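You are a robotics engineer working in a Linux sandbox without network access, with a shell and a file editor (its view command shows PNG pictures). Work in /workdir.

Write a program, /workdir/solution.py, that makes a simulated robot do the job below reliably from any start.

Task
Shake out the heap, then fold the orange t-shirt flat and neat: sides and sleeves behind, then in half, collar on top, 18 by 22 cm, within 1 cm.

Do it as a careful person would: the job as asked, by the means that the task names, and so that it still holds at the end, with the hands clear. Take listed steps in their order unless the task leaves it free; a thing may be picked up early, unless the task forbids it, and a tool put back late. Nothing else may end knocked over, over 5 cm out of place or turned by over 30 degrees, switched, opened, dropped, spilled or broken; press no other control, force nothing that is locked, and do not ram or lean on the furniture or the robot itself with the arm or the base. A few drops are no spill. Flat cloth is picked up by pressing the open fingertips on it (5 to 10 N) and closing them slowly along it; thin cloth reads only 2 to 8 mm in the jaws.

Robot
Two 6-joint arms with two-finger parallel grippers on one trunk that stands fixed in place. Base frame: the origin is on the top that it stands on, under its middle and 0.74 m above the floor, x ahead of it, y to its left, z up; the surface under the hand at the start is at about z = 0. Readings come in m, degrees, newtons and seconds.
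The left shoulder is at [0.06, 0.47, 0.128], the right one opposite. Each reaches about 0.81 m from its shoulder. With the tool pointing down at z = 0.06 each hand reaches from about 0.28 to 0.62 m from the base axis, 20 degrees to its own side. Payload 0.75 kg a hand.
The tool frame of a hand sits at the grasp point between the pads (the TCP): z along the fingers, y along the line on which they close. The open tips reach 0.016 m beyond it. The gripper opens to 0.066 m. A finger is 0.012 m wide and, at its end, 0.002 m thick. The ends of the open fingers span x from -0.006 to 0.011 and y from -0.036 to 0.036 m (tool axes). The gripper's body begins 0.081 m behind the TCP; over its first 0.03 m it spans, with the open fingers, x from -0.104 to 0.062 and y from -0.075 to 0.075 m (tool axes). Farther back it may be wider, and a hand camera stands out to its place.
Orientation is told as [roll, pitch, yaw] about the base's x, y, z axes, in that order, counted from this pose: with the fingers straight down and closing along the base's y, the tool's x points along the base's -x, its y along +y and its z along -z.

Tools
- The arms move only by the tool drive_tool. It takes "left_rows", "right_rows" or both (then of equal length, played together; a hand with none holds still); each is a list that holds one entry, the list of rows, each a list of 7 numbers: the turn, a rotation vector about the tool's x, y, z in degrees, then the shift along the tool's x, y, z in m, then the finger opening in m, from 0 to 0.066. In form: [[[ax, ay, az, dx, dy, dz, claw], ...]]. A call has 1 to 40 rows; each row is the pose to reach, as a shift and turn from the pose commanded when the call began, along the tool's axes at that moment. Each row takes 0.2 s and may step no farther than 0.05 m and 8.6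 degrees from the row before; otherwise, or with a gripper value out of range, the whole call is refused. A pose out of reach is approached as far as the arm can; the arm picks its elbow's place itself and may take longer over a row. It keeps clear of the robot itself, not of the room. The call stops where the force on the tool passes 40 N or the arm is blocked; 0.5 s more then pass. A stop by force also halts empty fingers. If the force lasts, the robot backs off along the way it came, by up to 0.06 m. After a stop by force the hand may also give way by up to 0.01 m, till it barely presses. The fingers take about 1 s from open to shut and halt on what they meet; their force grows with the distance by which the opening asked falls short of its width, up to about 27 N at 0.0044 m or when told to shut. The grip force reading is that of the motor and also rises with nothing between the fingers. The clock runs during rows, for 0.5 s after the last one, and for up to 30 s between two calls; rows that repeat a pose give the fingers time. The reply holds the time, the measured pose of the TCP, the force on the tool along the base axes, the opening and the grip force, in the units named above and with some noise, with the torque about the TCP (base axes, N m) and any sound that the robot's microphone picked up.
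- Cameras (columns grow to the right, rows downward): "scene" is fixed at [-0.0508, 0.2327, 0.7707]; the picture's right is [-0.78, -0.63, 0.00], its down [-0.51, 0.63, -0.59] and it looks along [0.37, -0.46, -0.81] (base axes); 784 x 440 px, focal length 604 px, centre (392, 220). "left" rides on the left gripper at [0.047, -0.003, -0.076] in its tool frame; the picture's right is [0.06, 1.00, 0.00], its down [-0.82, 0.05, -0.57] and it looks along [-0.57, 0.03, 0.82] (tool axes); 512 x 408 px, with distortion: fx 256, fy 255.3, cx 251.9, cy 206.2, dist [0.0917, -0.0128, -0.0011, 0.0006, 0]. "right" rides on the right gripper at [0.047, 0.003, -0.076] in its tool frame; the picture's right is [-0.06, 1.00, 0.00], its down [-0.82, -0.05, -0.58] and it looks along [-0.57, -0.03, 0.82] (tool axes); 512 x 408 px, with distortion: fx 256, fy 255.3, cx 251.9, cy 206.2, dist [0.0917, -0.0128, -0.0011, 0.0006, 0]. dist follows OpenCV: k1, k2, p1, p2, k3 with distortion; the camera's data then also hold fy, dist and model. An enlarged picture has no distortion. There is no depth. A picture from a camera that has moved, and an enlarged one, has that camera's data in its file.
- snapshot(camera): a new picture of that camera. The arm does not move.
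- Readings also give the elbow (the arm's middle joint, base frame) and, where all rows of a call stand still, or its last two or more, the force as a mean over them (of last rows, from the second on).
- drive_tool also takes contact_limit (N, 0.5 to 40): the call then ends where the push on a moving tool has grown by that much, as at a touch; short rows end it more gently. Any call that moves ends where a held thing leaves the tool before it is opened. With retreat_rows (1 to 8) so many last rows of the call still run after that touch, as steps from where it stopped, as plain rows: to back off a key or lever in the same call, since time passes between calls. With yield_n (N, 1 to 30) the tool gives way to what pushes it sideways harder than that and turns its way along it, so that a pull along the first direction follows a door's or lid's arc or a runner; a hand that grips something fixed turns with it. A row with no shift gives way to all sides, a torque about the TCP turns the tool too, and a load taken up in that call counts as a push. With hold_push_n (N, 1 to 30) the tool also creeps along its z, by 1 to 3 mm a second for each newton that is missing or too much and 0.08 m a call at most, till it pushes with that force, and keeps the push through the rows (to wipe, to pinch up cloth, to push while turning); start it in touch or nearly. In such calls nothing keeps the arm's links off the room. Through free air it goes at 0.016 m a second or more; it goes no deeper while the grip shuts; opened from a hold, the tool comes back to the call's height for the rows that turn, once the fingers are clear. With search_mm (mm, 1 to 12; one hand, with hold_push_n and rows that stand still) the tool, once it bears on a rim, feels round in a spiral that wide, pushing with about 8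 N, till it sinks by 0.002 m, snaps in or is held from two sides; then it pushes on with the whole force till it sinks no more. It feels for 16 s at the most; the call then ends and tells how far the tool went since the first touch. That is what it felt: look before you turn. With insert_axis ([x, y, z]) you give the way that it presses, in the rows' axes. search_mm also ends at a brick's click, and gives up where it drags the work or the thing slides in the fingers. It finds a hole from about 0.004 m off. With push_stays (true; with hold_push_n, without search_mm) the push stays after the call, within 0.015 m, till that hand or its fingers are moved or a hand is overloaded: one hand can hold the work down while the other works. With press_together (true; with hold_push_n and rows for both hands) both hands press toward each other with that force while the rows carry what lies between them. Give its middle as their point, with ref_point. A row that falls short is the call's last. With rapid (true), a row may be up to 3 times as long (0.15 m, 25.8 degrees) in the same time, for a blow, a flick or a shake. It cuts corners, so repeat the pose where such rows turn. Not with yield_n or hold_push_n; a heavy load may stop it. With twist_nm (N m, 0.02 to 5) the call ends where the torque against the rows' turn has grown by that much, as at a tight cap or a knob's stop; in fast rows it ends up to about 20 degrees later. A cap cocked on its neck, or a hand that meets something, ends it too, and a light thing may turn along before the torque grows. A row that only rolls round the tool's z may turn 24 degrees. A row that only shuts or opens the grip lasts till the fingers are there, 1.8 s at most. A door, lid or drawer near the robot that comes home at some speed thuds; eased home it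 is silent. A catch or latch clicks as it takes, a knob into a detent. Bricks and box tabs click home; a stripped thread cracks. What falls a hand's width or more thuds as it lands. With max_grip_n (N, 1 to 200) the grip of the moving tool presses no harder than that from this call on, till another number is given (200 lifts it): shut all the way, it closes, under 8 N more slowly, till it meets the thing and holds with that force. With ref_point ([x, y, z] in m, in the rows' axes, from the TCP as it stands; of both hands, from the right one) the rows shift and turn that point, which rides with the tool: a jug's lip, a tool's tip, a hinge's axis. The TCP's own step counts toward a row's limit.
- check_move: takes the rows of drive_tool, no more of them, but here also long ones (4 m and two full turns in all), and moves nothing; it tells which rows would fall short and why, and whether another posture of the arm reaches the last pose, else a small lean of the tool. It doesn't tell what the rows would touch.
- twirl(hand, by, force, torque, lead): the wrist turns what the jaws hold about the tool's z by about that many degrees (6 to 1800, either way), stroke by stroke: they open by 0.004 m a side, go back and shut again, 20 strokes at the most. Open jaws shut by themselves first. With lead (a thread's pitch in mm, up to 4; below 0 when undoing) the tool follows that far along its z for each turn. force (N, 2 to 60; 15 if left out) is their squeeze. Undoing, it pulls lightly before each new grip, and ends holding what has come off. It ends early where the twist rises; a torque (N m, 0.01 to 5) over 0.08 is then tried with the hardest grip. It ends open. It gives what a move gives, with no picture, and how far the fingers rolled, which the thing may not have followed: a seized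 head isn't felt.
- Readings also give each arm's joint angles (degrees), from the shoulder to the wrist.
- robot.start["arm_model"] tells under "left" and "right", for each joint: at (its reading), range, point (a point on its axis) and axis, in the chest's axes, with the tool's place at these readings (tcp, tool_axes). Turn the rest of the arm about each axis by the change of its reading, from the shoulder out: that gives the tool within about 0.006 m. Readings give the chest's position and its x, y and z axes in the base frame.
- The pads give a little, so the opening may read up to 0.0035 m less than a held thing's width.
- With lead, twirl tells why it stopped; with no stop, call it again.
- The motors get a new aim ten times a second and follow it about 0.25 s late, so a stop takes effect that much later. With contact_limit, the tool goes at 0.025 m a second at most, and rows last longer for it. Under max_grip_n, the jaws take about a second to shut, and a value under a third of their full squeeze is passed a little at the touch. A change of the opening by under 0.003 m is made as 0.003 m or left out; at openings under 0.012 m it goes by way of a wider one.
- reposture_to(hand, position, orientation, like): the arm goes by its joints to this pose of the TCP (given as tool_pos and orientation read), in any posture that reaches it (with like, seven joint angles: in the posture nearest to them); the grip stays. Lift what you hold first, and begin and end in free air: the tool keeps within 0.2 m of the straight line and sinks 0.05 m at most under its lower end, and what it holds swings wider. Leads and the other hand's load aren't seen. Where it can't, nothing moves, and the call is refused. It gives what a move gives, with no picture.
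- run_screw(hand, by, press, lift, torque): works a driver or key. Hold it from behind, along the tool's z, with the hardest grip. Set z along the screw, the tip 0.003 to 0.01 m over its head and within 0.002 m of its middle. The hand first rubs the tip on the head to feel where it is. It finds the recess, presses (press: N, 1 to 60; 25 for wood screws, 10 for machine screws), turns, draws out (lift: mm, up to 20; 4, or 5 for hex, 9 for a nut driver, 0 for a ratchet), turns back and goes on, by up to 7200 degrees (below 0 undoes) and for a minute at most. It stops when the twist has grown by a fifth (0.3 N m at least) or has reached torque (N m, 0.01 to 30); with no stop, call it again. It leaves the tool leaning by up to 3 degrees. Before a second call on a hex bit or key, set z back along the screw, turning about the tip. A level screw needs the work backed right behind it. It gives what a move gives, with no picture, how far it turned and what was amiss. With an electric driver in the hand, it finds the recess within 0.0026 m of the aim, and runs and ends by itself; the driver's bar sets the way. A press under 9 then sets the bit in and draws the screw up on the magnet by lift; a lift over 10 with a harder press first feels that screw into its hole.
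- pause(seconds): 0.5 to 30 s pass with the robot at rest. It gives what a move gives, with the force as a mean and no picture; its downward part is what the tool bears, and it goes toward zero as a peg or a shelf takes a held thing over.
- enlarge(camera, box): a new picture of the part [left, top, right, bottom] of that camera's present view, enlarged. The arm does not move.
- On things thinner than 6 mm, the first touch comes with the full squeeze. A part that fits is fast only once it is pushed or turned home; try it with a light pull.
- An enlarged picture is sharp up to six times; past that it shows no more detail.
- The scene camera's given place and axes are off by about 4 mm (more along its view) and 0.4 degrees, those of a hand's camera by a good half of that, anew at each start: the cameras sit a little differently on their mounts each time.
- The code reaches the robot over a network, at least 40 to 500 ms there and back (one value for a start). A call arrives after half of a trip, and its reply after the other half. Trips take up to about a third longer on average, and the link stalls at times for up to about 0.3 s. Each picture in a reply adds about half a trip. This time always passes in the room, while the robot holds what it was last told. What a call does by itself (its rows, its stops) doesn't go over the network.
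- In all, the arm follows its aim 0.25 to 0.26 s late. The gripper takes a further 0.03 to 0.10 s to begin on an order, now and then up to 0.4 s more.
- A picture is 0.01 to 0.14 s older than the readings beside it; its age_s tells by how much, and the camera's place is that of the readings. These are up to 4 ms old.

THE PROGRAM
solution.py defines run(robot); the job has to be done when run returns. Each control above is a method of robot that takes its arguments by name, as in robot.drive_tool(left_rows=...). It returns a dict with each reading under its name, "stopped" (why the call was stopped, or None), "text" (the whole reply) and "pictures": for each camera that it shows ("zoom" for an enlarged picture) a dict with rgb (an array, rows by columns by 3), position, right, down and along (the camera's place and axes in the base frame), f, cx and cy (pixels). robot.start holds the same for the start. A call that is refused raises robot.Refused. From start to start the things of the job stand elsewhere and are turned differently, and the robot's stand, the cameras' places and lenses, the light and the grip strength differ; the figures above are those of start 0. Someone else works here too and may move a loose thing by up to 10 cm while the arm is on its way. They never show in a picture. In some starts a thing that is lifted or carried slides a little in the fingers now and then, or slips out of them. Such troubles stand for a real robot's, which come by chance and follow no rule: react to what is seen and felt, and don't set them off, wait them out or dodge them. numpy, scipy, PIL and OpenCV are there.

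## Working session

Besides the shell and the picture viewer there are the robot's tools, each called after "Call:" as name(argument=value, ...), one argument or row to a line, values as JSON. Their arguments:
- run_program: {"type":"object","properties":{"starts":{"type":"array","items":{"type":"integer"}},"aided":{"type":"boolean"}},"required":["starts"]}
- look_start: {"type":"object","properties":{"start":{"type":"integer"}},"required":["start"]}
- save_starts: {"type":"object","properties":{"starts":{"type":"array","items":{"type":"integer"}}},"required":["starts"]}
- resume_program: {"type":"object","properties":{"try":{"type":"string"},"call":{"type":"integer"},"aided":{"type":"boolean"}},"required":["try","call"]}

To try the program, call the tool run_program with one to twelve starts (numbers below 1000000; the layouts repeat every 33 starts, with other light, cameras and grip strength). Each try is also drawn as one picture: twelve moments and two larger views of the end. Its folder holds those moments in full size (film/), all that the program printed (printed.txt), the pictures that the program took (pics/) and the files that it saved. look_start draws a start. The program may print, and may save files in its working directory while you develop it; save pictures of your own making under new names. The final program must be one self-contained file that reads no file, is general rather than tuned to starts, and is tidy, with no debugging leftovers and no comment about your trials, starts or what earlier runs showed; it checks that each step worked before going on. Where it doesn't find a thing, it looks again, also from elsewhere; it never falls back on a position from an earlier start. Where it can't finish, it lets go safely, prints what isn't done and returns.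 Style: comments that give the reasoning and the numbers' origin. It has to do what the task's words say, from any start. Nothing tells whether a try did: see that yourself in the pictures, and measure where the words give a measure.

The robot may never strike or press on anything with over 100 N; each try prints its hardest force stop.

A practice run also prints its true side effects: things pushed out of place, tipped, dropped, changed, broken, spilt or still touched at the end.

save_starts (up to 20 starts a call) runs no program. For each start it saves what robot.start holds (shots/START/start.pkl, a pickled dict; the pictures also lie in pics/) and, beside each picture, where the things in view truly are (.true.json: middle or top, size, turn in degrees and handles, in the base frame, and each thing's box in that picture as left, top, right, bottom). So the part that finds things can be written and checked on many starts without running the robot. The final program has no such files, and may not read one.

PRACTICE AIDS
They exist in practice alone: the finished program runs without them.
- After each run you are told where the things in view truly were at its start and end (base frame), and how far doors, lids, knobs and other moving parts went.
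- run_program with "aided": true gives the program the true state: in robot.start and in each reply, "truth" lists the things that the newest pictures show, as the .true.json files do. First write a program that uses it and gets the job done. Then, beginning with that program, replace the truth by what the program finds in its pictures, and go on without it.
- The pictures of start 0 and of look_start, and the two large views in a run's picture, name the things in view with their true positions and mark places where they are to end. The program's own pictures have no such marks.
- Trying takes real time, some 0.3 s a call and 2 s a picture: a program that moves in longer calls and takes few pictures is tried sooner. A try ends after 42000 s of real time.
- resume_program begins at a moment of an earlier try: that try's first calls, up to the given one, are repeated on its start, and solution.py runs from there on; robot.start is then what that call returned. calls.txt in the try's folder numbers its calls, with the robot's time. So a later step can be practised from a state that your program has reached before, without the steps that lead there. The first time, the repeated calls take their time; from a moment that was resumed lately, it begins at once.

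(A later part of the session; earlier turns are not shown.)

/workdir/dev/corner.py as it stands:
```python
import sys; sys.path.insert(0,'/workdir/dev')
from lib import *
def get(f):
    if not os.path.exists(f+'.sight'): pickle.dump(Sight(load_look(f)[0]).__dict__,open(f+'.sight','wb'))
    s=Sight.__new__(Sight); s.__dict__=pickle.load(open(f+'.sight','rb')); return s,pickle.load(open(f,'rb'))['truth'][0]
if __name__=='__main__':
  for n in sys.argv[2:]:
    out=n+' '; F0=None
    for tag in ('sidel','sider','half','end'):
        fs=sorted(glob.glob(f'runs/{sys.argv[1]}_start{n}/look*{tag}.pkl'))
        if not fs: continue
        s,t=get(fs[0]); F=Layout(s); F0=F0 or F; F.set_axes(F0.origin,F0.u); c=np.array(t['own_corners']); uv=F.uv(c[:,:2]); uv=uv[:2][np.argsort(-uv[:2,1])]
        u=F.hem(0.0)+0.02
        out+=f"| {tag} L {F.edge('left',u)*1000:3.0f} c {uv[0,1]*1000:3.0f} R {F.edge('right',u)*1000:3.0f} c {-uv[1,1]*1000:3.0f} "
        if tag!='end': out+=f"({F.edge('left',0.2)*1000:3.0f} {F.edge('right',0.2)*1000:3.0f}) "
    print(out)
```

```bash
cd /workdir; cat src/a_kin.py src/c_move.py src/e_eyes.py
```

```text
import copy

import cv2
import numpy as np
from scipy import ndimage, optimize

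SIDES = ("left", "right")
SIGN = {"left": 1.0, "right": -1.0}       # the side of the base's y axis that an arm stands on
JOINTS = [0, 1, 3, 4, 5, 6]               # the third of the seven listed joints is a dummy
TIP = 0.016                               # the fingertips reach this far beyond the TCP
WIDE = 0.066                              # the fingers' full opening
UP = np.array([0.0, 0.0, 1.0])


class Unfinished(Exception):
    """The job cannot be taken further; the text says what is missing."""


# ---------------------------------------------------------------- geometry

def unit(v):
    v = np.asarray(v, float)
    return v / max(np.linalg.norm(v), 1e-12)


def rotation(vector):
    return cv2.Rodrigues(np.asarray(vector, float))[0]


def rotation_vector(R):
    return cv2.Rodrigues(np.ascontiguousarray(R))[0].ravel()


def pose(position, R):
    T = np.eye(4)
    T[:3, :3], T[:3, 3] = R, position
    return T


def attitude(roll, pitch, yaw):
    """Tool axes for an orientation as the robot tells it, in degrees."""
    a, b, c = np.radians([roll, pitch, yaw])
    return rotation([0, 0, c]) @ rotation([0, b, 0]) @ rotation([a, 0, 0]) @ np.diag([-1.0, 1.0, -1.0])


def gap(A, B):
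    """Distance (m) and angle (degrees) between two poses."""
    turn = rotation_vector(A[:3, :3].T @ B[:3, :3])
    return np.linalg.norm(A[:3, 3] - B[:3, 3]), np.degrees(np.linalg.norm(turn))


def between(A, B, share):
    """A pose on the way from A to B, with the fingertips on a straight line."""
    R = A[:3, :3] @ rotation(share * rotation_vector(A[:3, :3].T @ B[:3, :3]))
    return pose(tips(A) + share * (tips(B) - tips(A)) - TIP * R[:, 2], R)


def tips(T):
    return T[:3, 3] + TIP * T[:3, 2]


def shifted(T, by):
    return pose(T[:3, 3] + by, T[:3, :3])


class Arm:
    """One arm's kinematics from robot.start. Joint angles are in radians.

    `offset` is what the true joint angles have beyond the readings; Calibration finds it.
    """

    def __init__(self, start, side):
        model, chest = start["arm_model"][side], np.array(start["chest position"])
        self.rest = np.radians(model["at"])[JOINTS]
        self.points = np.array(model["point"])[JOINTS] + chest
        self.axes = np.array([unit(a) for a in np.array(model["axis"])[JOINTS]])
        u, _, vt = np.linalg.svd(np.array(model["tool_axes"]).T)
        self.tool = pose(np.array(model["tcp"]) + chest, u @ vt)
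        self.shoulder = self.points[1]
        self.offset = np.zeros(6)
        # Keep 3 degrees off the joints' ends, and the elbow at 28 degrees or more:
        # it is straight at 11, where a small step of the tool needs a large one of the joints.
        self.low, self.high = np.radians(np.array(model["range"])[JOINTS] + [3.0, -3.0]).T
        self.low[2] = np.radians(28.0)

    def chain(self, q):
        """The tool's pose, and each joint's point and axis."""
        T, points, axes = np.eye(4), np.empty((6, 3)), np.empty((6, 3))
        for j in range(6):
            points[j] = T[:3, :3] @ self.points[j] + T[:3, 3]
            axes[j] = T[:3, :3] @ self.axes[j]
            R = rotation(self.axes[j] * (q[j] - self.rest[j]))
            T = T @ pose(self.points[j] - R @ self.points[j], R)
        return T @ self.tool, points, axes

    def read_pose(self, q):
        return self.chain(q)[0]

    def true_pose(self, q):
        return self.chain(q + self.offset)[0]

    def solve(self, goal, q, true=True):
        """Joint readings near q that put the fingertips where goal has them, or None.

        Where a joint is at its end the tool leans instead, by choice about the line on which the
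        jaws close, as that keeps both tips level.
        """
        offset, q = self.offset if true else 0.0, np.clip(q, self.low, self.high)
        W = goal[:3, :3] @ np.diag([0.02, 0.005, 0.02]) @ goal[:3, :3].T
        for _ in range(30):
            T, points, axes = self.chain(q + offset)
            error = np.r_[tips(goal) - tips(T), W @ rotation_vector(goal[:3, :3] @ T[:3, :3].T)]
            J = np.vstack([np.cross(axes, tips(T) - points).T, W @ axes.T])
            step = np.linalg.solve(J.T @ J + 1e-6 * np.eye(6), J.T @ error)
            bounds = np.maximum(self.low - q, -0.25), np.minimum(self.high - q, 0.25)
            if (step < bounds[0]).any() or (step > bounds[1]).any():
                step = optimize.lsq_linear(1e3 * J, 1e3 * error, bounds, method="bvls").x
            if np.abs(step).max() < 3e-4:
                break
            q = q + step
        return q if np.linalg.norm(error[:3]) < 0.002 else None

    def reach(self, goal, true=True):
        """Joint readings for goal in the usual posture (elbow up, wrist bent down), or None."""
        out = goal[:2, 3] - self.shoulder[:2]
        handed = -np.sign(self.axes[0][2])            # 1 where the waist turns clockwise
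        waist = -handed * np.arctan2(out[1], out[0])
        yaw = np.arctan2(-goal[0, 1], goal[1, 1])
        roll = (waist + handed * yaw + np.pi) % (2 * np.pi) - np.pi
        return self.solve(goal, np.clip([waist, 0.2, 1.4, 0.0, 1.3, roll], self.low, self.high), true)


# ---------------------------------------------------------------- moving

FIRM = 0.0017                             # a pinch that reads less holds only the tip of a pleat


class OutOfReach(Exception):
    """A planned path has a pose that an arm cannot take; nothing has moved."""


class Hands:
    """Both arms. Takes true poses, and keeps the joint angles last commanded, as rows start there."""

    def __init__(self, robot):
        self.robot, self.state = robot, robot.start
        self.arms = {side: Arm(robot.start, side) for side in SIDES}
        self.aim = {side: self.joints(side) for side in SIDES}
        self.opening = {side: WIDE for side in SIDES}
        self.unsure = set(SIDES)                # the hands whose commanded pose is only guessed

    def joints(self, side):
        return np.radians(self.state[f"{side}_joint angles"])[JOINTS]

    def read(self, side):
        return pose(self.state[f"{side}_tool_pos"], attitude(*self.state[f"{side}_orientation"]))

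    def where(self, side):
        arm, q = self.arms[side], self.joints(side)
        return arm.true_pose(q) @ np.linalg.inv(arm.read_pose(q)) @ self.read(side)

    def aimed(self, side):
        return self.arms[side].true_pose(self.aim[side])

    def holds(self, side, least=0.0008):
        """Shut on nothing, the jaws read 0; a pinch of the shirt reads 2 mm or more."""
        return self.opening[side] == 0 and self.state[f"{side}_width"] > least

    def drive(self, paths, **options):
        """Plays lists of (joint angles, opening). Returns False if they were cut short."""
        for first in range(0, len(next(iter(paths.values()))), 40):
            rows = {}
            for side, path in paths.items():
                arm, path = self.arms[side], path[first:first + 40]
                back = np.linalg.inv(arm.read_pose(self.aim[side]))
                steps = [(back @ arm.read_pose(q), opening) for q, opening in path]
                rows[f"{side}_rows"] = [[[*np.degrees(rotation_vector(T[:3, :3])).tolist(), *T[:3, 3].tolist(), float(opening)]
                                         for T, opening in steps]]
                self.aim[side], self.opening[side] = path[-1]
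            self.state = self.robot.drive_tool(**rows, **options)
            if self.state["stopped"] or "as far as the arm can" in self.state["text"]:
                self.aim.update({side: self.joints(side) for side in paths})
                self.unsure |= set(paths)
                return False
        return True

    def lines(self, routes, pace=0.04, turn=8.0):
        """Rows along straight legs; routes has for each hand as many (pose, opening) as there are legs."""
        paths = {side: [] for side in routes}
        q = {side: self.aim[side] for side in routes}
        for leg in zip(*routes.values()):
            legs = {side: (self.arms[side].true_pose(q[side]), *end) for side, end in zip(routes, leg)}
            count = max(1, max(int(np.ceil(max(np.divide(gap(A, B), (pace, turn))) - 0.01)) for A, B, _ in legs.values()))
            for k in range(count):
                ends = {side: self.arms[side].solve(between(A, B, (k + 1) / count), q[side]) for side, (A, B, _) in legs.items()}
                for side, steps in self.steps(q, ends, 1.15 * pace, turn + 0.3).items():
                    paths[side] += [(step, legs[side][2]) for step in steps]
                q = ends
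        return paths

    def steps(self, starts, ends, pace, turn):
        """Even steps of the joints, as few as keep each row within that length and turn."""
        if any(q is None for q in ends.values()):
            raise OutOfReach()
        for count in range(1, 120):
            paths = {side: np.linspace(starts[side], q, count + 1) for side, q in ends.items()}
            poses = [[self.arms[side].read_pose(q) for q in path] for side, path in paths.items()]
            if all(np.less(gap(A, B), (pace, turn)).all() for path in poses for A, B in zip(path, path[1:])):
                break
        return {side: path[1:] for side, path in paths.items()}

    def follow(self, routes, pace=0.04, turn=8.0, **options):
        return self.drive(self.lines(routes, pace, turn), **options)

    def home_in(self, goals, opening):
        """One more leg, aimed past the goals by as much as the soft joints now fall short."""
        short = {side: np.clip(tips(self.aimed(side)) - tips(self.where(side)), -0.012, 0.012) for side in goals}
        return self.follow({side: [(shifted(T, short[side]), opening)] for side, T in goals.items()}, 0.025)

    def travel(self, goals, opening=WIDE, true=True):
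        """Through free air by the joints, which stay in range all the way; a last row lets them settle."""
        ends = {side: self.arms[side].reach(goal, true) for side, goal in goals.items()}
        paths = self.steps(self.aim, ends, 0.048, 8.3)
        return self.drive({side: [(q, opening) for q in (*path, path[-1])] for side, path in paths.items()})

    def nearest(self, side, goal):
        """The pose that the arm takes for goal, with whatever lean it needs."""
        q = self.arms[side].reach(goal)
        if q is None:
            raise OutOfReach()
        return self.arms[side].true_pose(q)

    def place(self, side, position, orientation):
        """Goes to a pose as read, whatever was commanded before."""
        q = self.arms[side].reach(pose(position, attitude(*orientation)), true=False)
        self.state = self.robot.reposture_to(hand=side, position=list(position), orientation=list(orientation),
                                             like=np.insert(np.degrees(q), 2, 0.0).tolist())
        self.aim[side] = self.joints(side) if self.state["stopped"] else q
        if not self.state["stopped"]:
            self.unsure.discard(side)

    def shut(self, slides):
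        """Closes the jaws over a second while each tool slides so far; True if all then hold cloth well."""
        self.follow({side: [(shifted(self.aimed(side), share * np.r_[slide, 0.0]), (1 - share) * self.opening[side])
                            for share in (0.2, 0.4, 0.6, 0.8, 1.0, 1.0, 1.0)] for side, slide in slides.items()},
                    max_grip_n=25)
        for _ in range(4):                      # the gripper is sometimes late
            if all(not self.holds(side) or self.state[f"{side}_finger_force"] > 6 for side in slides):
                break
            self.follow({side: [(self.aimed(side), 0.0)] * 2 for side in slides})
        return all(self.holds(side, FIRM) for side in slides)

    def let_go(self, sides, opening=0.03):
        """Opens only so far that the fingers push no cloth aside, then rises."""
        self.follow({side: [(self.aimed(side), opening)] for side in sides})
        self.follow({side: [(shifted(self.aimed(side), 0.09 * UP), opening)] for side in sides}, 0.03)

    def view(self, camera):
        picture = self.robot.snapshot(camera=camera)["pictures"][camera]
        if camera == "scene":
            return View(camera, picture)
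        view = View(camera, picture, self.joints(camera))
        view.mask_fingers(self.read(camera), self.state[f"{camera}_width"])
        return view


def across(v):
    """The level direction a quarter turn to the left of v."""
    return np.array([-v[1], v[0]])


def grip(xy, height, facing, lean=(0.0, 0.0)):
    """The tool's pose with the middle of its fingertips at that place and height.

    The camera looks toward facing, and the jaws close across that. The fingers point down, then
    lean toward the direction of lean by its length in degrees.
    """
    y = np.r_[across(unit(facing)), 0.0]
    R = rotation(np.radians([lean[1], -lean[0], 0.0])) @ np.array([np.cross(y, -UP), y, -UP]).T
    return pose(np.r_[xy, height] - TIP * R[:, 2], R)


def turned(v, degrees):
    return np.cos(np.radians(degrees)) * v + np.sin(np.radians(degrees)) * across(v)


def swing(a, b, height, landing, facing, leans, yaw=0.0):
    """Poses that turn cloth over from a to b like a page, going from one lean to the other.

    The way rises steeply, so that the cloth hangs, and sinks at 35 degrees, so that it stays taut.
    Slack let down from above would bunch, and leave the crease to chance.
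    """
    way = np.linalg.norm(b - a)
    return [grip(a + t * (b - a), min(0.02 + 2 * t * way, height, landing + 0.7 * (1 - t) * way),
                 turned(facing, t * yaw), (1 - t) * leans[0] + t * leans[1])
            for t in (0.02, 0.1, 0.25, 0.45, 0.65, 0.8, 0.92, 1.0)]


class Eyes:
    """Surveys of the table with both hands' cameras and the scene camera."""

    # Places and orientations of the left hand, mirrored for the right: as high as the wrist's range
    # allows, and such that the fingers hide another part of the table each time.
    STANDS = [((0.20, 0.30, 0.355), (0, 6, -70)), ((0.20, 0.14, 0.38), (-20, 12, 0)),
              ((0.33, 0.13, 0.31), (-15, 10, 0)), ((0.42, 0.17, 0.27), (0, 0, -115))]

    def __init__(self, hands):
        self.hands, self.calibration, self.calibrated = hands, Calibration(hands.arms), False

    def stand(self, number, side):
        position, orientation = self.STANDS[number]
        return np.multiply(position, (1, SIGN[side], 1)), np.multiply(orientation, (SIGN[side], 1, SIGN[side]))

    def go(self, number):
        goals = {side: self.stand(number, side) for side in SIDES}
        self.hands.travel({side: pose(p, attitude(*o)) for side, (p, o) in goals.items()}, true=False)
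        for side in sorted(self.hands.unsure):
            self.hands.place(side, *goals[side])

    def look(self):
        views = []
        for number in range(len(self.STANDS)):
            self.go(number)
            views += [self.hands.view(camera) for camera in SIDES + ("scene",) * (number == 0)]
        self.matches = self.calibration.update(views, not self.calibrated)
        self.calibrated, self.views, self.sight = True, views, Sight(views)
        return self.sight

    def moved(self):
        """Whether the scene camera now shows the shirt elsewhere than at the last look.

        The arms' shadows change its colours, but the fine detail of its rim, seams and weave
        matches best unshifted unless it has moved.
        """
        then, now = next(view for view in self.views if view.camera == "scene"), self.hands.view("scene")
        now.true, span = then.true, round(0.12 / MAP.cell)
        old, new = (texture(*view.on_table(MAP, CLOTH), MAP.cell)[0] for view in (then, now))
        match = cv2.matchTemplate(np.pad(new, span), old * grown(self.sight.mask, 0.004), cv2.TM_CCORR)
        shift = np.subtract(np.unravel_index(match.argmax(), match.shape), span) * MAP.cell
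        return np.linalg.norm(shift) > 0.007
```

```bash
cd /workdir; cat src/b_cal.py src/d_see.py
```

```text
# ---------------------------------------------------------------- pictures

class Grid:
    """A map of the table top: rows run along -x, columns along -y."""

    def __init__(self, cell, x=(0.03, 0.63), y=(-0.42, 0.42)):
        self.cell, self.corner = cell, np.array([x[1], y[1]])
        self.shape = (round((x[1] - x[0]) / cell), round((y[1] - y[0]) / cell))
        self.xy = self.place(np.moveaxis(np.indices(self.shape), 0, -1))

    def place(self, index):
        return self.corner - self.cell * np.asarray(index, float)

    def index(self, xy):
        return (self.corner - np.asarray(xy, float)) / self.cell

    def at(self, image, xy):
        index = np.moveaxis(self.index(xy), -1, 0)
        return ndimage.map_coordinates(image.astype(np.float32), index.reshape(2, -1), order=1).reshape(index.shape[1:])


def disc(radius):
    size = 2 * max(1, round(radius)) + 1
    return cv2.getStructuringElement(cv2.MORPH_ELLIPSE, (size, size))


def blur(image, sigma, weight=None):
    if weight is None:
        return cv2.GaussianBlur(image.astype(np.float32), (0, 0), sigma)
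    return blur(image * weight, sigma) / (blur(weight, sigma) + 1e-6)


class View:
    """One picture, with its camera's place as read and as calibrated."""

    def __init__(self, camera, picture, q=None):
        self.camera, self.q = camera, q
        self.rgb = np.ascontiguousarray(picture["rgb"], np.uint8)
        self.focal = np.array([picture["f"], picture.get("fy", picture["f"])])
        self.centre = np.array([picture["cx"], picture["cy"]])
        self.dist = np.array(picture["dist"] if picture.get("dist") is not None else np.zeros(5), float)
        u, _, vt = np.linalg.svd(np.array([picture[k] for k in ("right", "down", "along")]).T)
        self.read = pose(picture["position"], u @ vt)
        self.true = self.read.copy()
        self.own = np.zeros(6)                  # this view's small turn and shift beyond the arm's offsets
        self.clear = np.ones(self.rgb.shape[:2], np.uint8)

    def mask_fingers(self, tool, opening=WIDE):
        """Each open finger covers a wedge from its tip down to a corner of the picture."""
        for side in (-1, 1):
            tip = self.pixel(tool[:3, :3] @ [0.008, side * (opening / 2 - 0.004), TIP + 0.003] + tool[:3, 3], self.read)
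            wedge = np.array([[0, -8], [300, 12], [300, 400], [105, 400], [-3, 30]]) * [side, 1] + tip
            cv2.fillPoly(self.clear, [np.round(wedge).astype(np.int32)], 0)

    def pixel(self, points, T=None):
        T = self.true if T is None else T
        local = (np.asarray(points, np.float32) - T[:3, 3].astype(np.float32)) @ T[:3, :3].astype(np.float32)
        depth = np.maximum(local[..., 2], 1e-3)
        x, y = np.clip(local[..., 0] / depth, -1.5, 1.5), np.clip(local[..., 1] / depth, -1.5, 1.5)
        k1, k2, p1, p2, k3 = self.dist.astype(np.float32)
        r2 = x * x + y * y
        bend = 1 + r2 * (k1 + r2 * (k2 + r2 * k3))
        bent = np.stack([x * bend + 2 * p1 * x * y + p2 * (r2 + 2 * x * x),
                         y * bend + p1 * (r2 + 2 * y * y) + 2 * p2 * x * y], -1)
        return (self.centre - 0.5 + self.focal * bent).astype(np.float32)

    def rays(self, points):
        """Directions, in the camera's axes, in which it sees these points."""
        return (points - self.true[:3, 3]) @ self.true[:3, :3]

    def on_table(self, grid, height=0.0):
        """The picture laid on the map at that height (one or one a cell), and where it is usable."""
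        uv = self.pixel(np.dstack([grid.xy, np.broadcast_to(height, grid.shape)]))
        rgb = cv2.remap(self.rgb, uv, None, cv2.INTER_LINEAR, borderMode=cv2.BORDER_REPLICATE)
        return rgb.astype(np.float32), cv2.remap(self.clear, uv, None, cv2.INTER_NEAREST) > 0


def redness(rgb):
    """log(red / blue): about 0.7 on the wood, 1.2 on the shirt and 0 on the robot."""
    return np.log((rgb[..., 0] + 3) / (rgb[..., 2] + 3))


def texture(rgb, usable, cell):
    """Detail between 1.5 and 6 mm (weave, grain, crumbs, seams) at an even contrast."""
    robot = (blur(redness(rgb), 1.0) < 0.25) & (rgb[..., 1] < 215)
    robot = cv2.morphologyEx(robot.astype(np.uint8), cv2.MORPH_OPEN, disc(0.004 / cell))
    weight = cv2.erode((usable & (robot == 0)).astype(np.uint8), disc(0.005 / cell)).astype(np.float32)
    light = np.log(rgb[..., 1] + 10)
    fine = max(0.0013, 0.8 * cell) / cell
    detail = blur(light, fine, weight) - blur(light, 4 * fine, weight)
    return weight * detail / np.sqrt(blur(detail ** 2, 5 * fine, weight) + 0.004 ** 2), weight


def orange_blob(view, grid):
    """The largest patch that is clearly redder than the wood round it, or None."""
    rgb, usable = view.on_table(grid)
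    red = blur(redness(rgb), 1.0)
    usable = usable & (red > 0.1)
    if usable.sum() * grid.cell ** 2 < 0.05:
        return None
    terms = np.dstack([np.ones(grid.shape), grid.xy, blur(np.log(rgb[..., 1] + 10), 0.03 / grid.cell, usable)])
    wood = usable
    for _ in range(4):
        over = red - terms @ np.linalg.lstsq(terms[wood], red[wood], rcond=None)[0]
        wood = usable & (over < 0.1) & (over > -0.2)
    blob = cv2.morphologyEx((usable & (over > 0.25)).astype(np.uint8), cv2.MORPH_OPEN, disc(1))
    labels, count = ndimage.label(cv2.morphologyEx(blob, cv2.MORPH_CLOSE, disc(0.02 / grid.cell)))
    if count == 0:
        return None
    blob = ndimage.binary_fill_holes(labels == 1 + np.argmax(np.bincount(labels.ravel())[1:]))
    return blob if blob.sum() * grid.cell ** 2 > 0.004 else None


# ---------------------------------------------------------------- calibration

class Calibration:
    """Finds the joints' offsets and the cameras' seats from pictures of the same table.

    The readings put a hand's camera up to 6 degrees wrong, or 5 cm on the table. A constant offset
    in each joint explains nearly all of it, and all views must agree on where the wood's grain lies.
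    Unknowns: for each hand 6 offsets and its camera's turn and shift; then the scene camera's.
    """

    FIRST = {"left": 0, "right": 12, "scene": 24}
    OWN = np.r_[np.radians([0.15] * 3), [0.0005] * 3]       # play that differs from view to view

    def __init__(self, arms):
        self.arms = arms
        # The spreads are the robot's stated errors. The joints that lift the arm can be off by
        # little, or the fingertips would be centimetres off rather than millimetres.
        hand = np.r_[np.radians([2.5, 1.0, 1.0, 5.0, 2.0, 3.0]), np.radians([0.2] * 3), [0.0016] * 3]
        scene = np.r_[np.radians([0.35] * 3), [0.004, 0.004, 0.008]]
        self.mean = np.zeros(30)
        self.information = np.diag(np.r_[hand, hand, scene] ** -2.0)

    def place(self, view, x=None):
        """Sets the view's true pose; returns how it turns and shifts with each unknown."""
        x = self.mean if x is None else x
        first, T, slope = self.FIRST[view.camera], view.read, np.zeros((6, 30))
        if view.camera != "scene":
            arm = self.arms[view.camera]
            tool, points, axes = arm.chain(view.q + x[first:first + 6])
            T = tool @ np.linalg.inv(arm.read_pose(view.q)) @ T
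            slope[:, first:first + 6] = np.vstack([axes.T, np.cross(axes, T[:3, 3] - points).T])
            first += 6
        slope[:3, first:first + 3] = slope[3:, first + 3:first + 6] = T[:3, :3]
        T = T @ pose(x[first + 3:first + 6], rotation(x[first:first + 3]))
        view.true = pose(T[:3, 3] + view.own[3:], rotation(view.own[:3]) @ T[:3, :3])
        return slope

    def adjust(self, views, matches, x):
        """Least squares, robust to wrong matches. Returns the unknowns and their information.

        A match is (view a, view b, rays in a, rays in b, height, its doubt, covariance on the map).
        """
        size = 30 + 6 * len(views)
        prior = np.zeros((size, size))
        prior[:30, :30] = self.information
        prior[30:, 30:] = np.diag(np.tile(self.OWN, len(views)) ** -2.0)
        for width in (6.0, 3.0, 2.0, 1.5, 1.5):
            slopes = np.zeros((len(views), 6, size))
            for k, view in enumerate(views):
                slopes[k, :, :30] = self.place(view, x)
                slopes[k, :, 30 + 6 * k:36 + 6 * k] = np.eye(6)
            H = prior.copy()
            g = prior @ np.concatenate([x - self.mean] + [view.own for view in views])
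            for a, b, rays_a, rays_b, height, doubt, covariance in matches:
                (spot_a, lean_a, J_a), (spot_b, lean_b, J_b) = (
                    self.footprint(views[a], rays_a, height), self.footprint(views[b], rays_b, height))
                parallax = (lean_a - lean_b) * doubt[:, None]
                W = np.linalg.inv(covariance + parallax[:, :, None] * parallax[:, None, :])
                miss, J = spot_a - spot_b, np.concatenate([J_a, -J_b], 2)
                W /= (1 + np.einsum("ni,nij,nj->n", miss, W, miss) / width ** 2)[:, None, None]
                both, JW = np.vstack([slopes[a], slopes[b]]), np.einsum("nik,nij->njk", J, W)
                H += both.T @ np.einsum("njk,njl->kl", JW, J) @ both
                g += both.T @ np.einsum("njk,nj->k", JW, miss)
            step = -np.linalg.solve(H, g)
            x = x + step[:30]
            for k, view in enumerate(views):
                view.own = view.own + step[30 + 6 * k:36 + 6 * k]
        for view in views:
            self.place(view, x)
        return x, np.linalg.inv(np.linalg.inv(H)[:30, :30])

    @staticmethod
    def footprint(view, rays, height):
        """Where rays meet a height, their lean, and how that spot moves with the camera."""
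        rays = rays @ view.true[:3, :3].T
        arm = rays * ((height - view.true[2, 3]) / rays[:, 2])[:, None]
        lean = rays[:, :2] / rays[:, 2:]
        flatten = np.concatenate([np.broadcast_to(np.eye(2), (len(rays), 2, 2)), -lean[:, :, None]], 2)
        return view.true[:2, 3] + arm[:, :2], lean, np.concatenate([np.cross(arm[:, None], flatten), flatten], 2)

    def blob_matches(self, views):
        """The heap's middle as one rough point that all views share, about 4 cm up."""
        grid, rays = Grid(0.004, (-0.02, 0.62)), {}
        for k, view in enumerate(views):
            blob = orange_blob(view, grid)
            if blob is not None and view.on_table(grid)[1][ndimage.binary_dilation(blob, iterations=2)].mean() > 0.97:
                rays[k] = view.rays(np.r_[grid.xy[blob].mean(0), 0.0][None])
        doubt = np.eye(2)[None] * 0.012 ** 2 * max(1, len(rays) / 2)
        return [(a, b, rays[a], rays[b], np.array([0.04]), np.array([0.01]), doubt) for a in rays for b in rays if a < b]

    def patch_matches(self, views, cell, search, cloth):
        """Matches patches of grain or weave between all pairs of views; cloth tells where that lies."""
        grid = Grid(cell, (0.04, 0.58))
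        maps = [texture(*view.on_table(grid), cell) for view in views]
        half, span = 11, round(search / cell)
        full = [cv2.blur(weight, (2 * half + 1,) * 2) for _, weight in maps]
        rim = half + span
        spots = np.mgrid[rim:grid.shape[0] - rim:2 * half, rim:grid.shape[1] - rim:2 * half].reshape(2, -1).T
        matches = []
        for a in range(len(views)):
            for b in range(a + 1, len(views)):
                found = []
                for r, c in spots[(full[a][tuple(spots.T)] > 0.95) & (full[b][tuple(spots.T)] > 0.8)]:
                    score = cv2.matchTemplate(maps[b][0][r - rim:r + rim + 1, c - rim:c + rim + 1],
                                              maps[a][0][r - half:r + half + 1, c - half:c + half + 1],
                                              cv2.TM_CCORR_NORMED)
                    peak = sharp_peak(score)
                    if peak is not None:
                        found.append((r, c, *(peak[0] - span), *peak[1].ravel()))
                if found:
                    found = np.array(found)
                    here, there = grid.place(found[:, :2]), grid.place(found[:, :2] + found[:, 2:4])
                    on_cloth = cloth(here) | cloth(there)
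                    matches.append((a, b, views[a].rays(np.c_[here, np.zeros(len(here))]),
                                    views[b].rays(np.c_[there, np.zeros(len(here))]),
                                    np.where(on_cloth, 0.008, 0.0), np.where(on_cloth, 0.03, 0.0003),
                                    found[:, 4:].reshape(-1, 2, 2) * cell ** 2 * len(views) / 2))
        return matches

    def update(self, views, first):
        """Registers the views of one look and keeps what they tell. Returns the number of matches."""
        x = self.mean
        for view in views:
            self.place(view)
        rough = self.blob_matches(views) if first else []
        if rough:
            x, _ = self.adjust(views, rough, x)
        levels = [(0.003, 0.036), (0.003, 0.018), (0.002, 0.010)] if first else []
        for cell, search in levels + [(0.0015, 0.006)]:
            grid = Grid(0.004)
            blobs = [blob for blob in (orange_blob(view, grid) for view in views) if blob is not None]
            near = cv2.dilate((sum(blobs, np.zeros(grid.shape)) >= 2).astype(np.uint8), disc(4))
            matches = self.patch_matches(views, cell, search, lambda xy: grid.at(near, xy) > 0.5)
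            x, information = self.adjust(views, matches + (rough if search > 0.015 else []), x)
        self.mean, self.information = x, information
        for side, arm in self.arms.items():
            arm.offset = x[self.FIRST[side]:self.FIRST[side] + 6].copy()
        return sum(len(match[2]) for match in matches)


def sharp_peak(score):
    """The best match to a fraction of a cell, with its covariance; grain fixes one direction only."""
    r, c = np.unravel_index(np.argmax(score), score.shape)
    if not (0 < r < len(score) - 1 and 0 < c < score.shape[1] - 1 and 0.45 < score[r, c] < 0.999):
        return None
    s = score[r - 1:r + 2, c - 1:c + 2].astype(float)
    mixed = (s[0, 2] + s[2, 0] - s[0, 0] - s[2, 2]) / 4
    a, d = 2 * s[1, 1] - s[0, 1] - s[2, 1] + 0.002, 2 * s[1, 1] - s[1, 0] - s[1, 2] + 0.002
    if a * d - mixed ** 2 < 1e-5:
        return None
    spread = np.array([[d, -mixed], [-mixed, a]]) / (a * d - mixed ** 2)
    shift = np.clip(spread @ [s[2, 1] - s[0, 1], s[1, 2] - s[1, 0]] / 2, -1, 1)
    return shift + [r, c], spread * 0.06 * (1.1 - s[1, 1]) + 0.02 * np.eye(2)


# ---------------------------------------------------------------- seeing the shirt

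MAP = Grid(0.002, (0.03, 0.60), (-0.402, 0.402))
CLOTH = 0.004                             # the height of the shirt's edge over the table
POLE = 0.045                              # the radius of the trunk's foot


def grown(mask, metres):
    return cv2.dilate(mask.astype(np.uint8), disc(metres / MAP.cell)) > 0


def shrunk(mask, metres):
    return ~grown(~mask, metres)


def opened(mask, metres):
    """Without the parts narrower than twice that."""
    return grown(shrunk(mask, metres), metres)


def closed(mask, metres):
    """With the gaps narrower than twice that filled."""
    count = round(metres / MAP.cell) + 1
    return shrunk(grown(np.pad(mask, count), metres), metres)[count:-count, count:-count]


def largest(mask):
    labels, count = ndimage.label(mask)
    return labels == 1 + np.argmax(np.bincount(labels.ravel())[1:]) if count else mask


def hull(mask):
    filled = np.zeros(mask.shape, np.uint8)
    if mask.any():
        cv2.fillConvexPoly(filled, cv2.convexHull(cv2.findNonZero(mask.astype(np.uint8))), 1)
    return filled > 0


def wood_levels(colour, free):
    """The wood's colour, carried on smoothly under the shirt; None if too little wood shows."""
    colour, free = colour[1::3, 1::3], free[1::3, 1::3]
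    x, y = np.moveaxis(MAP.xy[1::3, 1::3] - [0.3, 0.0], -1, 0)
    terms = np.dstack([np.ones(x.shape), x, y, x * x, x * y, y * y])
    if free.sum() < 150:
        return None

    def trend(values, wood):
        return terms @ np.linalg.solve(terms[wood].T @ terms[wood] + np.diag([0, 0.1, 0.1, 0.02, 0.02, 0.02]),
                                       terms[wood].T @ values[wood])

    # The shirt has less blue than the wood, so the palest cells are wood.
    yellow = colour[..., 0]
    wood = free & (yellow < np.percentile(yellow[free], 20) + 0.13)
    for _ in range(4):
        over = yellow - trend(yellow, wood)
        wood = free & (over < 0.08) & (over > -0.25)
        if wood.sum() < 50:
            return None
    smooth = trend(colour, wood)
    smooth += blur((colour - smooth) * wood[..., None], 4) / (blur(wood, 4)[..., None] + 0.02)
    return cv2.resize(smooth.astype(np.float32), MAP.shape[::-1])


def shirt_score(view, near, height=CLOTH):
    """For each cell 0 on wood, about 1 on the shirt and nan where hidden; and where it is white."""
    rgb, clear = view.on_table(MAP, height)
    r, g, b = np.moveaxis(blur(np.log(rgb + 3), 0.6), -1, 0)
    colour = np.dstack([g - b, r - g, g])
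    grey = grown(shrunk(r - b < 0.2, 0.004), 0.010)
    wood = wood_levels(colour, clear & ~grey & ~near)
    if wood is None:
        return np.full(MAP.shape, np.nan, np.float32), np.zeros(MAP.shape, bool)
    yellow, red, light = np.moveaxis(colour - wood, -1, 0)
    # log(green / blue) is 0.33 higher on the shirt, less where glare pales both. In strong light
    # the shirt's red and green reach the picture's ceiling: it is then brighter and less red.
    blown = 1.3 * np.clip(-red, 0, 0.15) * np.clip(light / 0.08, 0, 1)
    blown += near * np.clip(light - 0.05, 0, 0.18) * np.clip((0.10 - red) / 0.06, 0, 1)
    score = (np.maximum(yellow, 0) + blown) / np.clip(0.9 * wood[..., 0], 0.2, 0.33)
    white = clear & (r - b < 0.3) & (yellow + red < -0.15) & (light > -0.05)
    return np.where(clear & ~grey, score, np.nan).astype(np.float32), white


def relief(views):
    """The cloth's height in each cell: that at which the views agree best on its mottled weave."""
    heights, middle = np.arange(-0.002, 0.056, 0.002), 0.012
    maps = [np.dstack(texture(*view.on_table(MAP, middle), MAP.cell)) for view in views]
    agreement = []
    for height in heights:
        total, squares, count = np.zeros((3, *MAP.shape), np.float32)
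        for view, layers in zip(views, maps):
            # From one height to another, a view's map grows about the spot under its camera.
            scale = (view.true[2, 3] - height) / (view.true[2, 3] - middle)
            warp = np.c_[scale * np.eye(2), (1 - scale) * MAP.index(view.true[:2, 3])[::-1]]
            detail, weight = cv2.split(cv2.warpAffine(layers, warp, MAP.shape[::-1]))
            total, squares, count = total + detail, squares + detail ** 2, count + weight
        agreement.append(blur((total ** 2 - squares) / np.maximum(count * (count - 1), 1), 0.005 / MAP.cell))
    weight = np.exp((np.array(agreement) - np.max(agreement, 0)) / 0.01)
    return cv2.medianBlur((np.tensordot(heights, weight, 1) / weight.sum(0)).astype(np.float32), 5)


def steepness(views):
    """How sharply the colour changes from cell to cell: under 0.03 on wood, over 0.05 at the shirt's rim."""
    total, count = 0.0, 0.0
    for view in views:
        rgb, clear = view.on_table(MAP, CLOTH)
        r, g, b = np.moveaxis(blur(np.log(rgb + 3), 0.8), -1, 0)
        clear = shrunk(clear & ~shrunk(r - b < 0.2, 0.004), 0.008)
        total = total + clear * sum(np.hypot(*np.gradient(layer)) for layer in (g - b, r - g, 0.3 * g))
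        count = count + clear
    return total / np.maximum(count, 1)


class Sight:
    """The shirt's footprint and height from several views.

    A single view smears what is high over the table behind it, so a cell counts as shirt only if
    two views in three show it so. Each round finds what the rim encloses; the next keeps that out
    of the wood's model, and in the end the shirt is looked for there alone.
    """

    def __init__(self, views):
        near, steep = np.zeros(MAP.shape, bool), steepness(views)
        rim = opened(steep > max(0.036, 1.5 * np.median(steep)), 0.002)
        foot = np.linalg.norm(MAP.xy, axis=2) < POLE + 0.015
        for number in range(3):
            scores, white = map(np.array, zip(*(shirt_score(view, hull(near) if number == 1 else near) for view in views)))
            seen = np.isfinite(scores).sum(0)
            ranked = np.sort(np.nan_to_num(scores, nan=9.0), 0)
            self.score = np.where(seen >= 2, np.take_along_axis(ranked, seen[None] // 3, 0)[0], 0.0)
            if number < 2:
                sure = largest(opened(self.score > 0.6, 0.004))
                near = opened(ndimage.binary_fill_holes(closed(rim | sure | foot, 0.004)) & ~foot, 0.006)
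                near = grown(ndimage.binary_propagation(sure & near, mask=near), 0.004)
        # A blurred edge lies where the score is half of what the cloth beside it has.
        level = np.clip(0.5 * cv2.dilate(blur(self.score, 1.0), disc(0.008 / MAP.cell)), 0.22, 0.6)
        cloth = largest(closed(opened(near & (self.score > level), 0.004), 0.006))
        self.white = opened(white.sum(0) >= np.maximum(2, seen), 0.004) & near & closed(cloth, 0.05)
        self.mask = ndimage.binary_fill_holes(cloth | (grown(self.white, 0.012) & closed(cloth, 0.05)))
        self.near, self.area = near, self.mask.sum() * MAP.cell ** 2
        self.height = relief(views) * self.mask
```

```bash
cd /workdir; cat dev/brief.sh dev/edges.py dev/steps.py dev/dry.py dev/halfgrip.py; ls runs | tail -15; ls runs/019_start12
```

```text
#!/bin/bash
r=$1; shift; for s in "$@"; do echo -n "== $s "; grep -E "^(PINCH|MOVED|CARRY|STEP|\{|SAY)" runs/${r}_start$s/log.txt | sed -e "s/'//g" | awk '/^MOVED/{if($2=="True")printf "MOVED "; next} /^PINCH/{if($2=="False")printf "EMPTY%s%s ",$3,$4; next} /^CARRY/{if($2=="False")printf "CF "; next} /^STEP/{gsub(/\[ */,"["); gsub(/ +\]/,"]"); printf "%s(%s %s %s,%s %s°) ",$2,$4,$6,$10,$11,$13; if($2=="end"||$2=="fail")printf "RECT %s %s",$(NF-1),$NF; next} {print}' | sed -e 's/0\.\([0-9]\)/.\1/g; s/shake_out/SH/g; s/open_collar/O/g; s/spread_sleeves/C/g; s/pull_shoulders/S/g; s/pull_hem/H/g; s/fold_side/F/g; s/fold_half/HALF/g'; echo; done
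import sys,re,numpy as np
np.set_printoptions(linewidth=220,suppress=True,precision=3)
for s in sys.argv[2:]:
    L=open(f'runs/{sys.argv[1]}_start{s}/log.txt').read().split('\n'); seen={}
    for i,l in enumerate(L):
        if l.startswith('STEP'):
            tag=l.split()[1]; a=[np.array(x.split(),float) for x in re.findall(r'\[(.*?)\]',L[i+1])]
            tr=next((eval(x.strip()[6:]) for x in L[i-3:i] if x.strip().startswith('truth')),None)
            seen.setdefault(tag,(a,l,tr))
    out=f'{s:>3}'
    if 'fold_sider' in seen: a,_,tr=seen['fold_sider']; out+=' first '+' '.join(f'{x:3.0f}' for x in np.r_[a[0][:6]+a[1][:6]-158,a[0][6:10]+a[1][:6].mean()-158])+f" z{tr['top_z']*1000:.0f}" if tr else ''
    if 'fold_half' in seen: a,_,tr=seen['fold_half']; out+=' | strip '+' '.join(f'{x:3.0f}' for x in (a[0]+a[1])[:10])+(f" z{tr['top_z']*1000:.0f}" if tr else '')
    if 'end' in seen:
        a,l,tr=seen['end']; out+=' | end '+' '.join(f'{x:3.0f}' for x in (a[0]+a[1])[:5])+' len '+' '.join(f'{x:3.0f}' for x in a[2]-a[3])
        if tr:
            c=np.array(tr['corners'])[:,:2]; out+=' true '+' '.join(f'{x*1000:.0f}' for x in np.linalg.norm(c-np.roll(c,-1,0),axis=1))+f" z{tr['top_z']*1000:.0f}"
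    print(out)
import sys; sys.path.insert(0,'/workdir/dev')
from lib import *
# steps.py run starts tags : one row a start, the saved look pictures cropped
ims=[]; tags=sys.argv[3].split(','); n=0
for s in sys.argv[2].split(','):
    fs=[f for f in sorted(glob.glob(f'runs/{sys.argv[1]}_start{s}/look*.png')) if any(t in f.split('/')[-1] for t in tags)]
    ims.append([cv2.imread(f)[:,66:336,::-1].copy() for f in fs])
    for im,f in zip(ims[-1],fs): cv2.putText(im,s+' '+f.split('look')[-1][:-4],(3,280),0,0.45,(0,0,0))
n=max(map(len,ims)); blank=np.zeros((285,270,3),np.uint8)
if len(sys.argv)>4: n=int(sys.argv[4]); tile([i for r in ims for i in r],n)
else: tile([i for r in ims for i in r+[blank]*(n-len(r))],n)
# dry run of an experiment: a fake robot that checks row limits; looks come from saved files
import sys,os; sys.path.insert(0,'/workdir/dev')
from lib import *
os.chdir('/workdir'); exec(open(sys.argv[1]).read()); files=[os.path.abspath(f) for f in sys.argv[2:]]; os.chdir('/tmp')
st=pickle.load(open('/workdir/runs/012_start5/state/33.pkl','rb'))
class Fake:
    start=st['start']; Refused=RuntimeError; rows=0
    def reply(s):
        r=dict(st['state'],stopped=None,text='')
        for side in SIDES:
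            q=s.hands.aim[side]; r[side+'_joint angles']=np.insert(np.degrees(q),2,0); r[side+"_width"]=max(s.hands.opening[side],0.004); r[side+"_finger_force"]=20
        return r
    def reposture_to(s,**k): return s.reply()
    def drive_tool(s,**k):
        lim=3 if k.get('rapid') else 1
        for n,v in k.items():
            if n.endswith('_rows'):
                Ts=[np.eye(4)]+[pose(r[3:6],rotation(np.radians(r[:3]))) for r in v[0]]; g=np.array([gap(a,b) for a,b in zip(Ts,Ts[1:])]).max(0)
                assert g[0]<0.05*lim and g[1]<8.6*lim and len(v[0])<=40,(g,len(v[0]))
        s.rows+=len(v[0]) if n.endswith('_rows') else 0
        return s.reply()
def get(f):
    if f.endswith(".sight"): s=Sight.__new__(Sight); s.__dict__=pickle.load(open(f,"rb")); return s
    return Sight(load_look(f)[0])
sights={f:get(f) for f in set(files)}
for START in (0,3,5):
    fk=Fake(); it=iter(files)
    def setup(robot,resume=None):
        hands=Hands(fk); fk.hands=hands; eyes=Eyes(hands)
        def look():
            for k in range(4): eyes.go(k)
            return sights[next(it)]
        eyes.look=look; eyes.moved=lambda:0.0; return fk,hands,eyes
    keep=lambda *a:None; log=lambda *a:print(*a) if START==0 and a[0]=="STEP" else None
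    t0=time.time()
    try: run(fk); print(START,'ok',fk.rows,round(time.time()-t0,1))
    except Exception: print(START,traceback.format_exc()[-700:])
import sys; sys.path.insert(0,'/workdir/dev')
from corner import *
ims=[]
for n in sys.argv[2:]:
    f=sorted(glob.glob(f'runs/{sys.argv[1]}_start{n}/look*half.pkl'))[0]; k=int(f.split('look')[-1][:3]); s,t=get(f); vs,_=load_look(f)
    g=Grid(0.0007,(0.07,0.27),(-0.13,0.13)); im=fused(vs,g,0.012); L=im[...,1].astype(np.float32); im=u8(im*0.9+(1.5*(L-blur(L,0.012/g.cell)))[...,None])
    txt=open(f'runs/{sys.argv[1]}_start{n}/log.txt').read(); m=next(m for m in re.finditer(r'#(\d+) drive_tool rows=7 \{.max_grip.*\n(.*)\n(.*)\n',txt) if int(m[1])>k)
    for l in (m[2],m[3]):
        p=np.array(re.search(r'tips \[(.*?)\]',l)[1].split(),float)/1000; c=tuple(g.index(p[:2]).round().astype(int)[::-1].tolist())
        cv2.rectangle(im,(c[0]-8,c[1]-17),(c[0]+8,c[1]+40),(0,0,255),1); cv2.putText(im,f"z{p[2]*1000:.0f} w{float(re.search(r' w (.*?) ',l)[1])*1000:.1f}",(c[0]-40,c[1]-24),0,0.5,(0,0,0))
    cv2.putText(im,n,(3,14),0,0.5,(0,0,0)); ims.append(im)
tile(ims,6)
018_start7
018_start8
018_start9
019_start12
019_start13
019_start14
019_start15
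019_start16
019_start17
019_start18
019_start19
019_start20
019_start21
019_start22
019_start23
calls.txt
film
film.png
log.txt
look015_shake_out.pkl
look015_shake_out.png
look040_open_collar.pkl
look040_open_collar.png
look067_spread_sleeves.pkl
look067_spread_sleeves.png
look097_pull_shoulders.pkl
look097_pull_shoulders.png
look127_pull_hem.pkl
look127_pull_hem.png
look157_fold_sidel.pkl
look157_fold_sidel.pkl.sight
look157_fold_sidel.png
look187_fold_sider.pkl
look187_fold_sider.pkl.sight
look187_fold_sider.png
look217_fold_half.pkl
look217_fold_half.pkl.sight
look217_fold_half.png
look243_end.pkl
look243_end.pkl.sight
look243_end.png
moves.pkl
pics
printed.txt
solution.py
state
```

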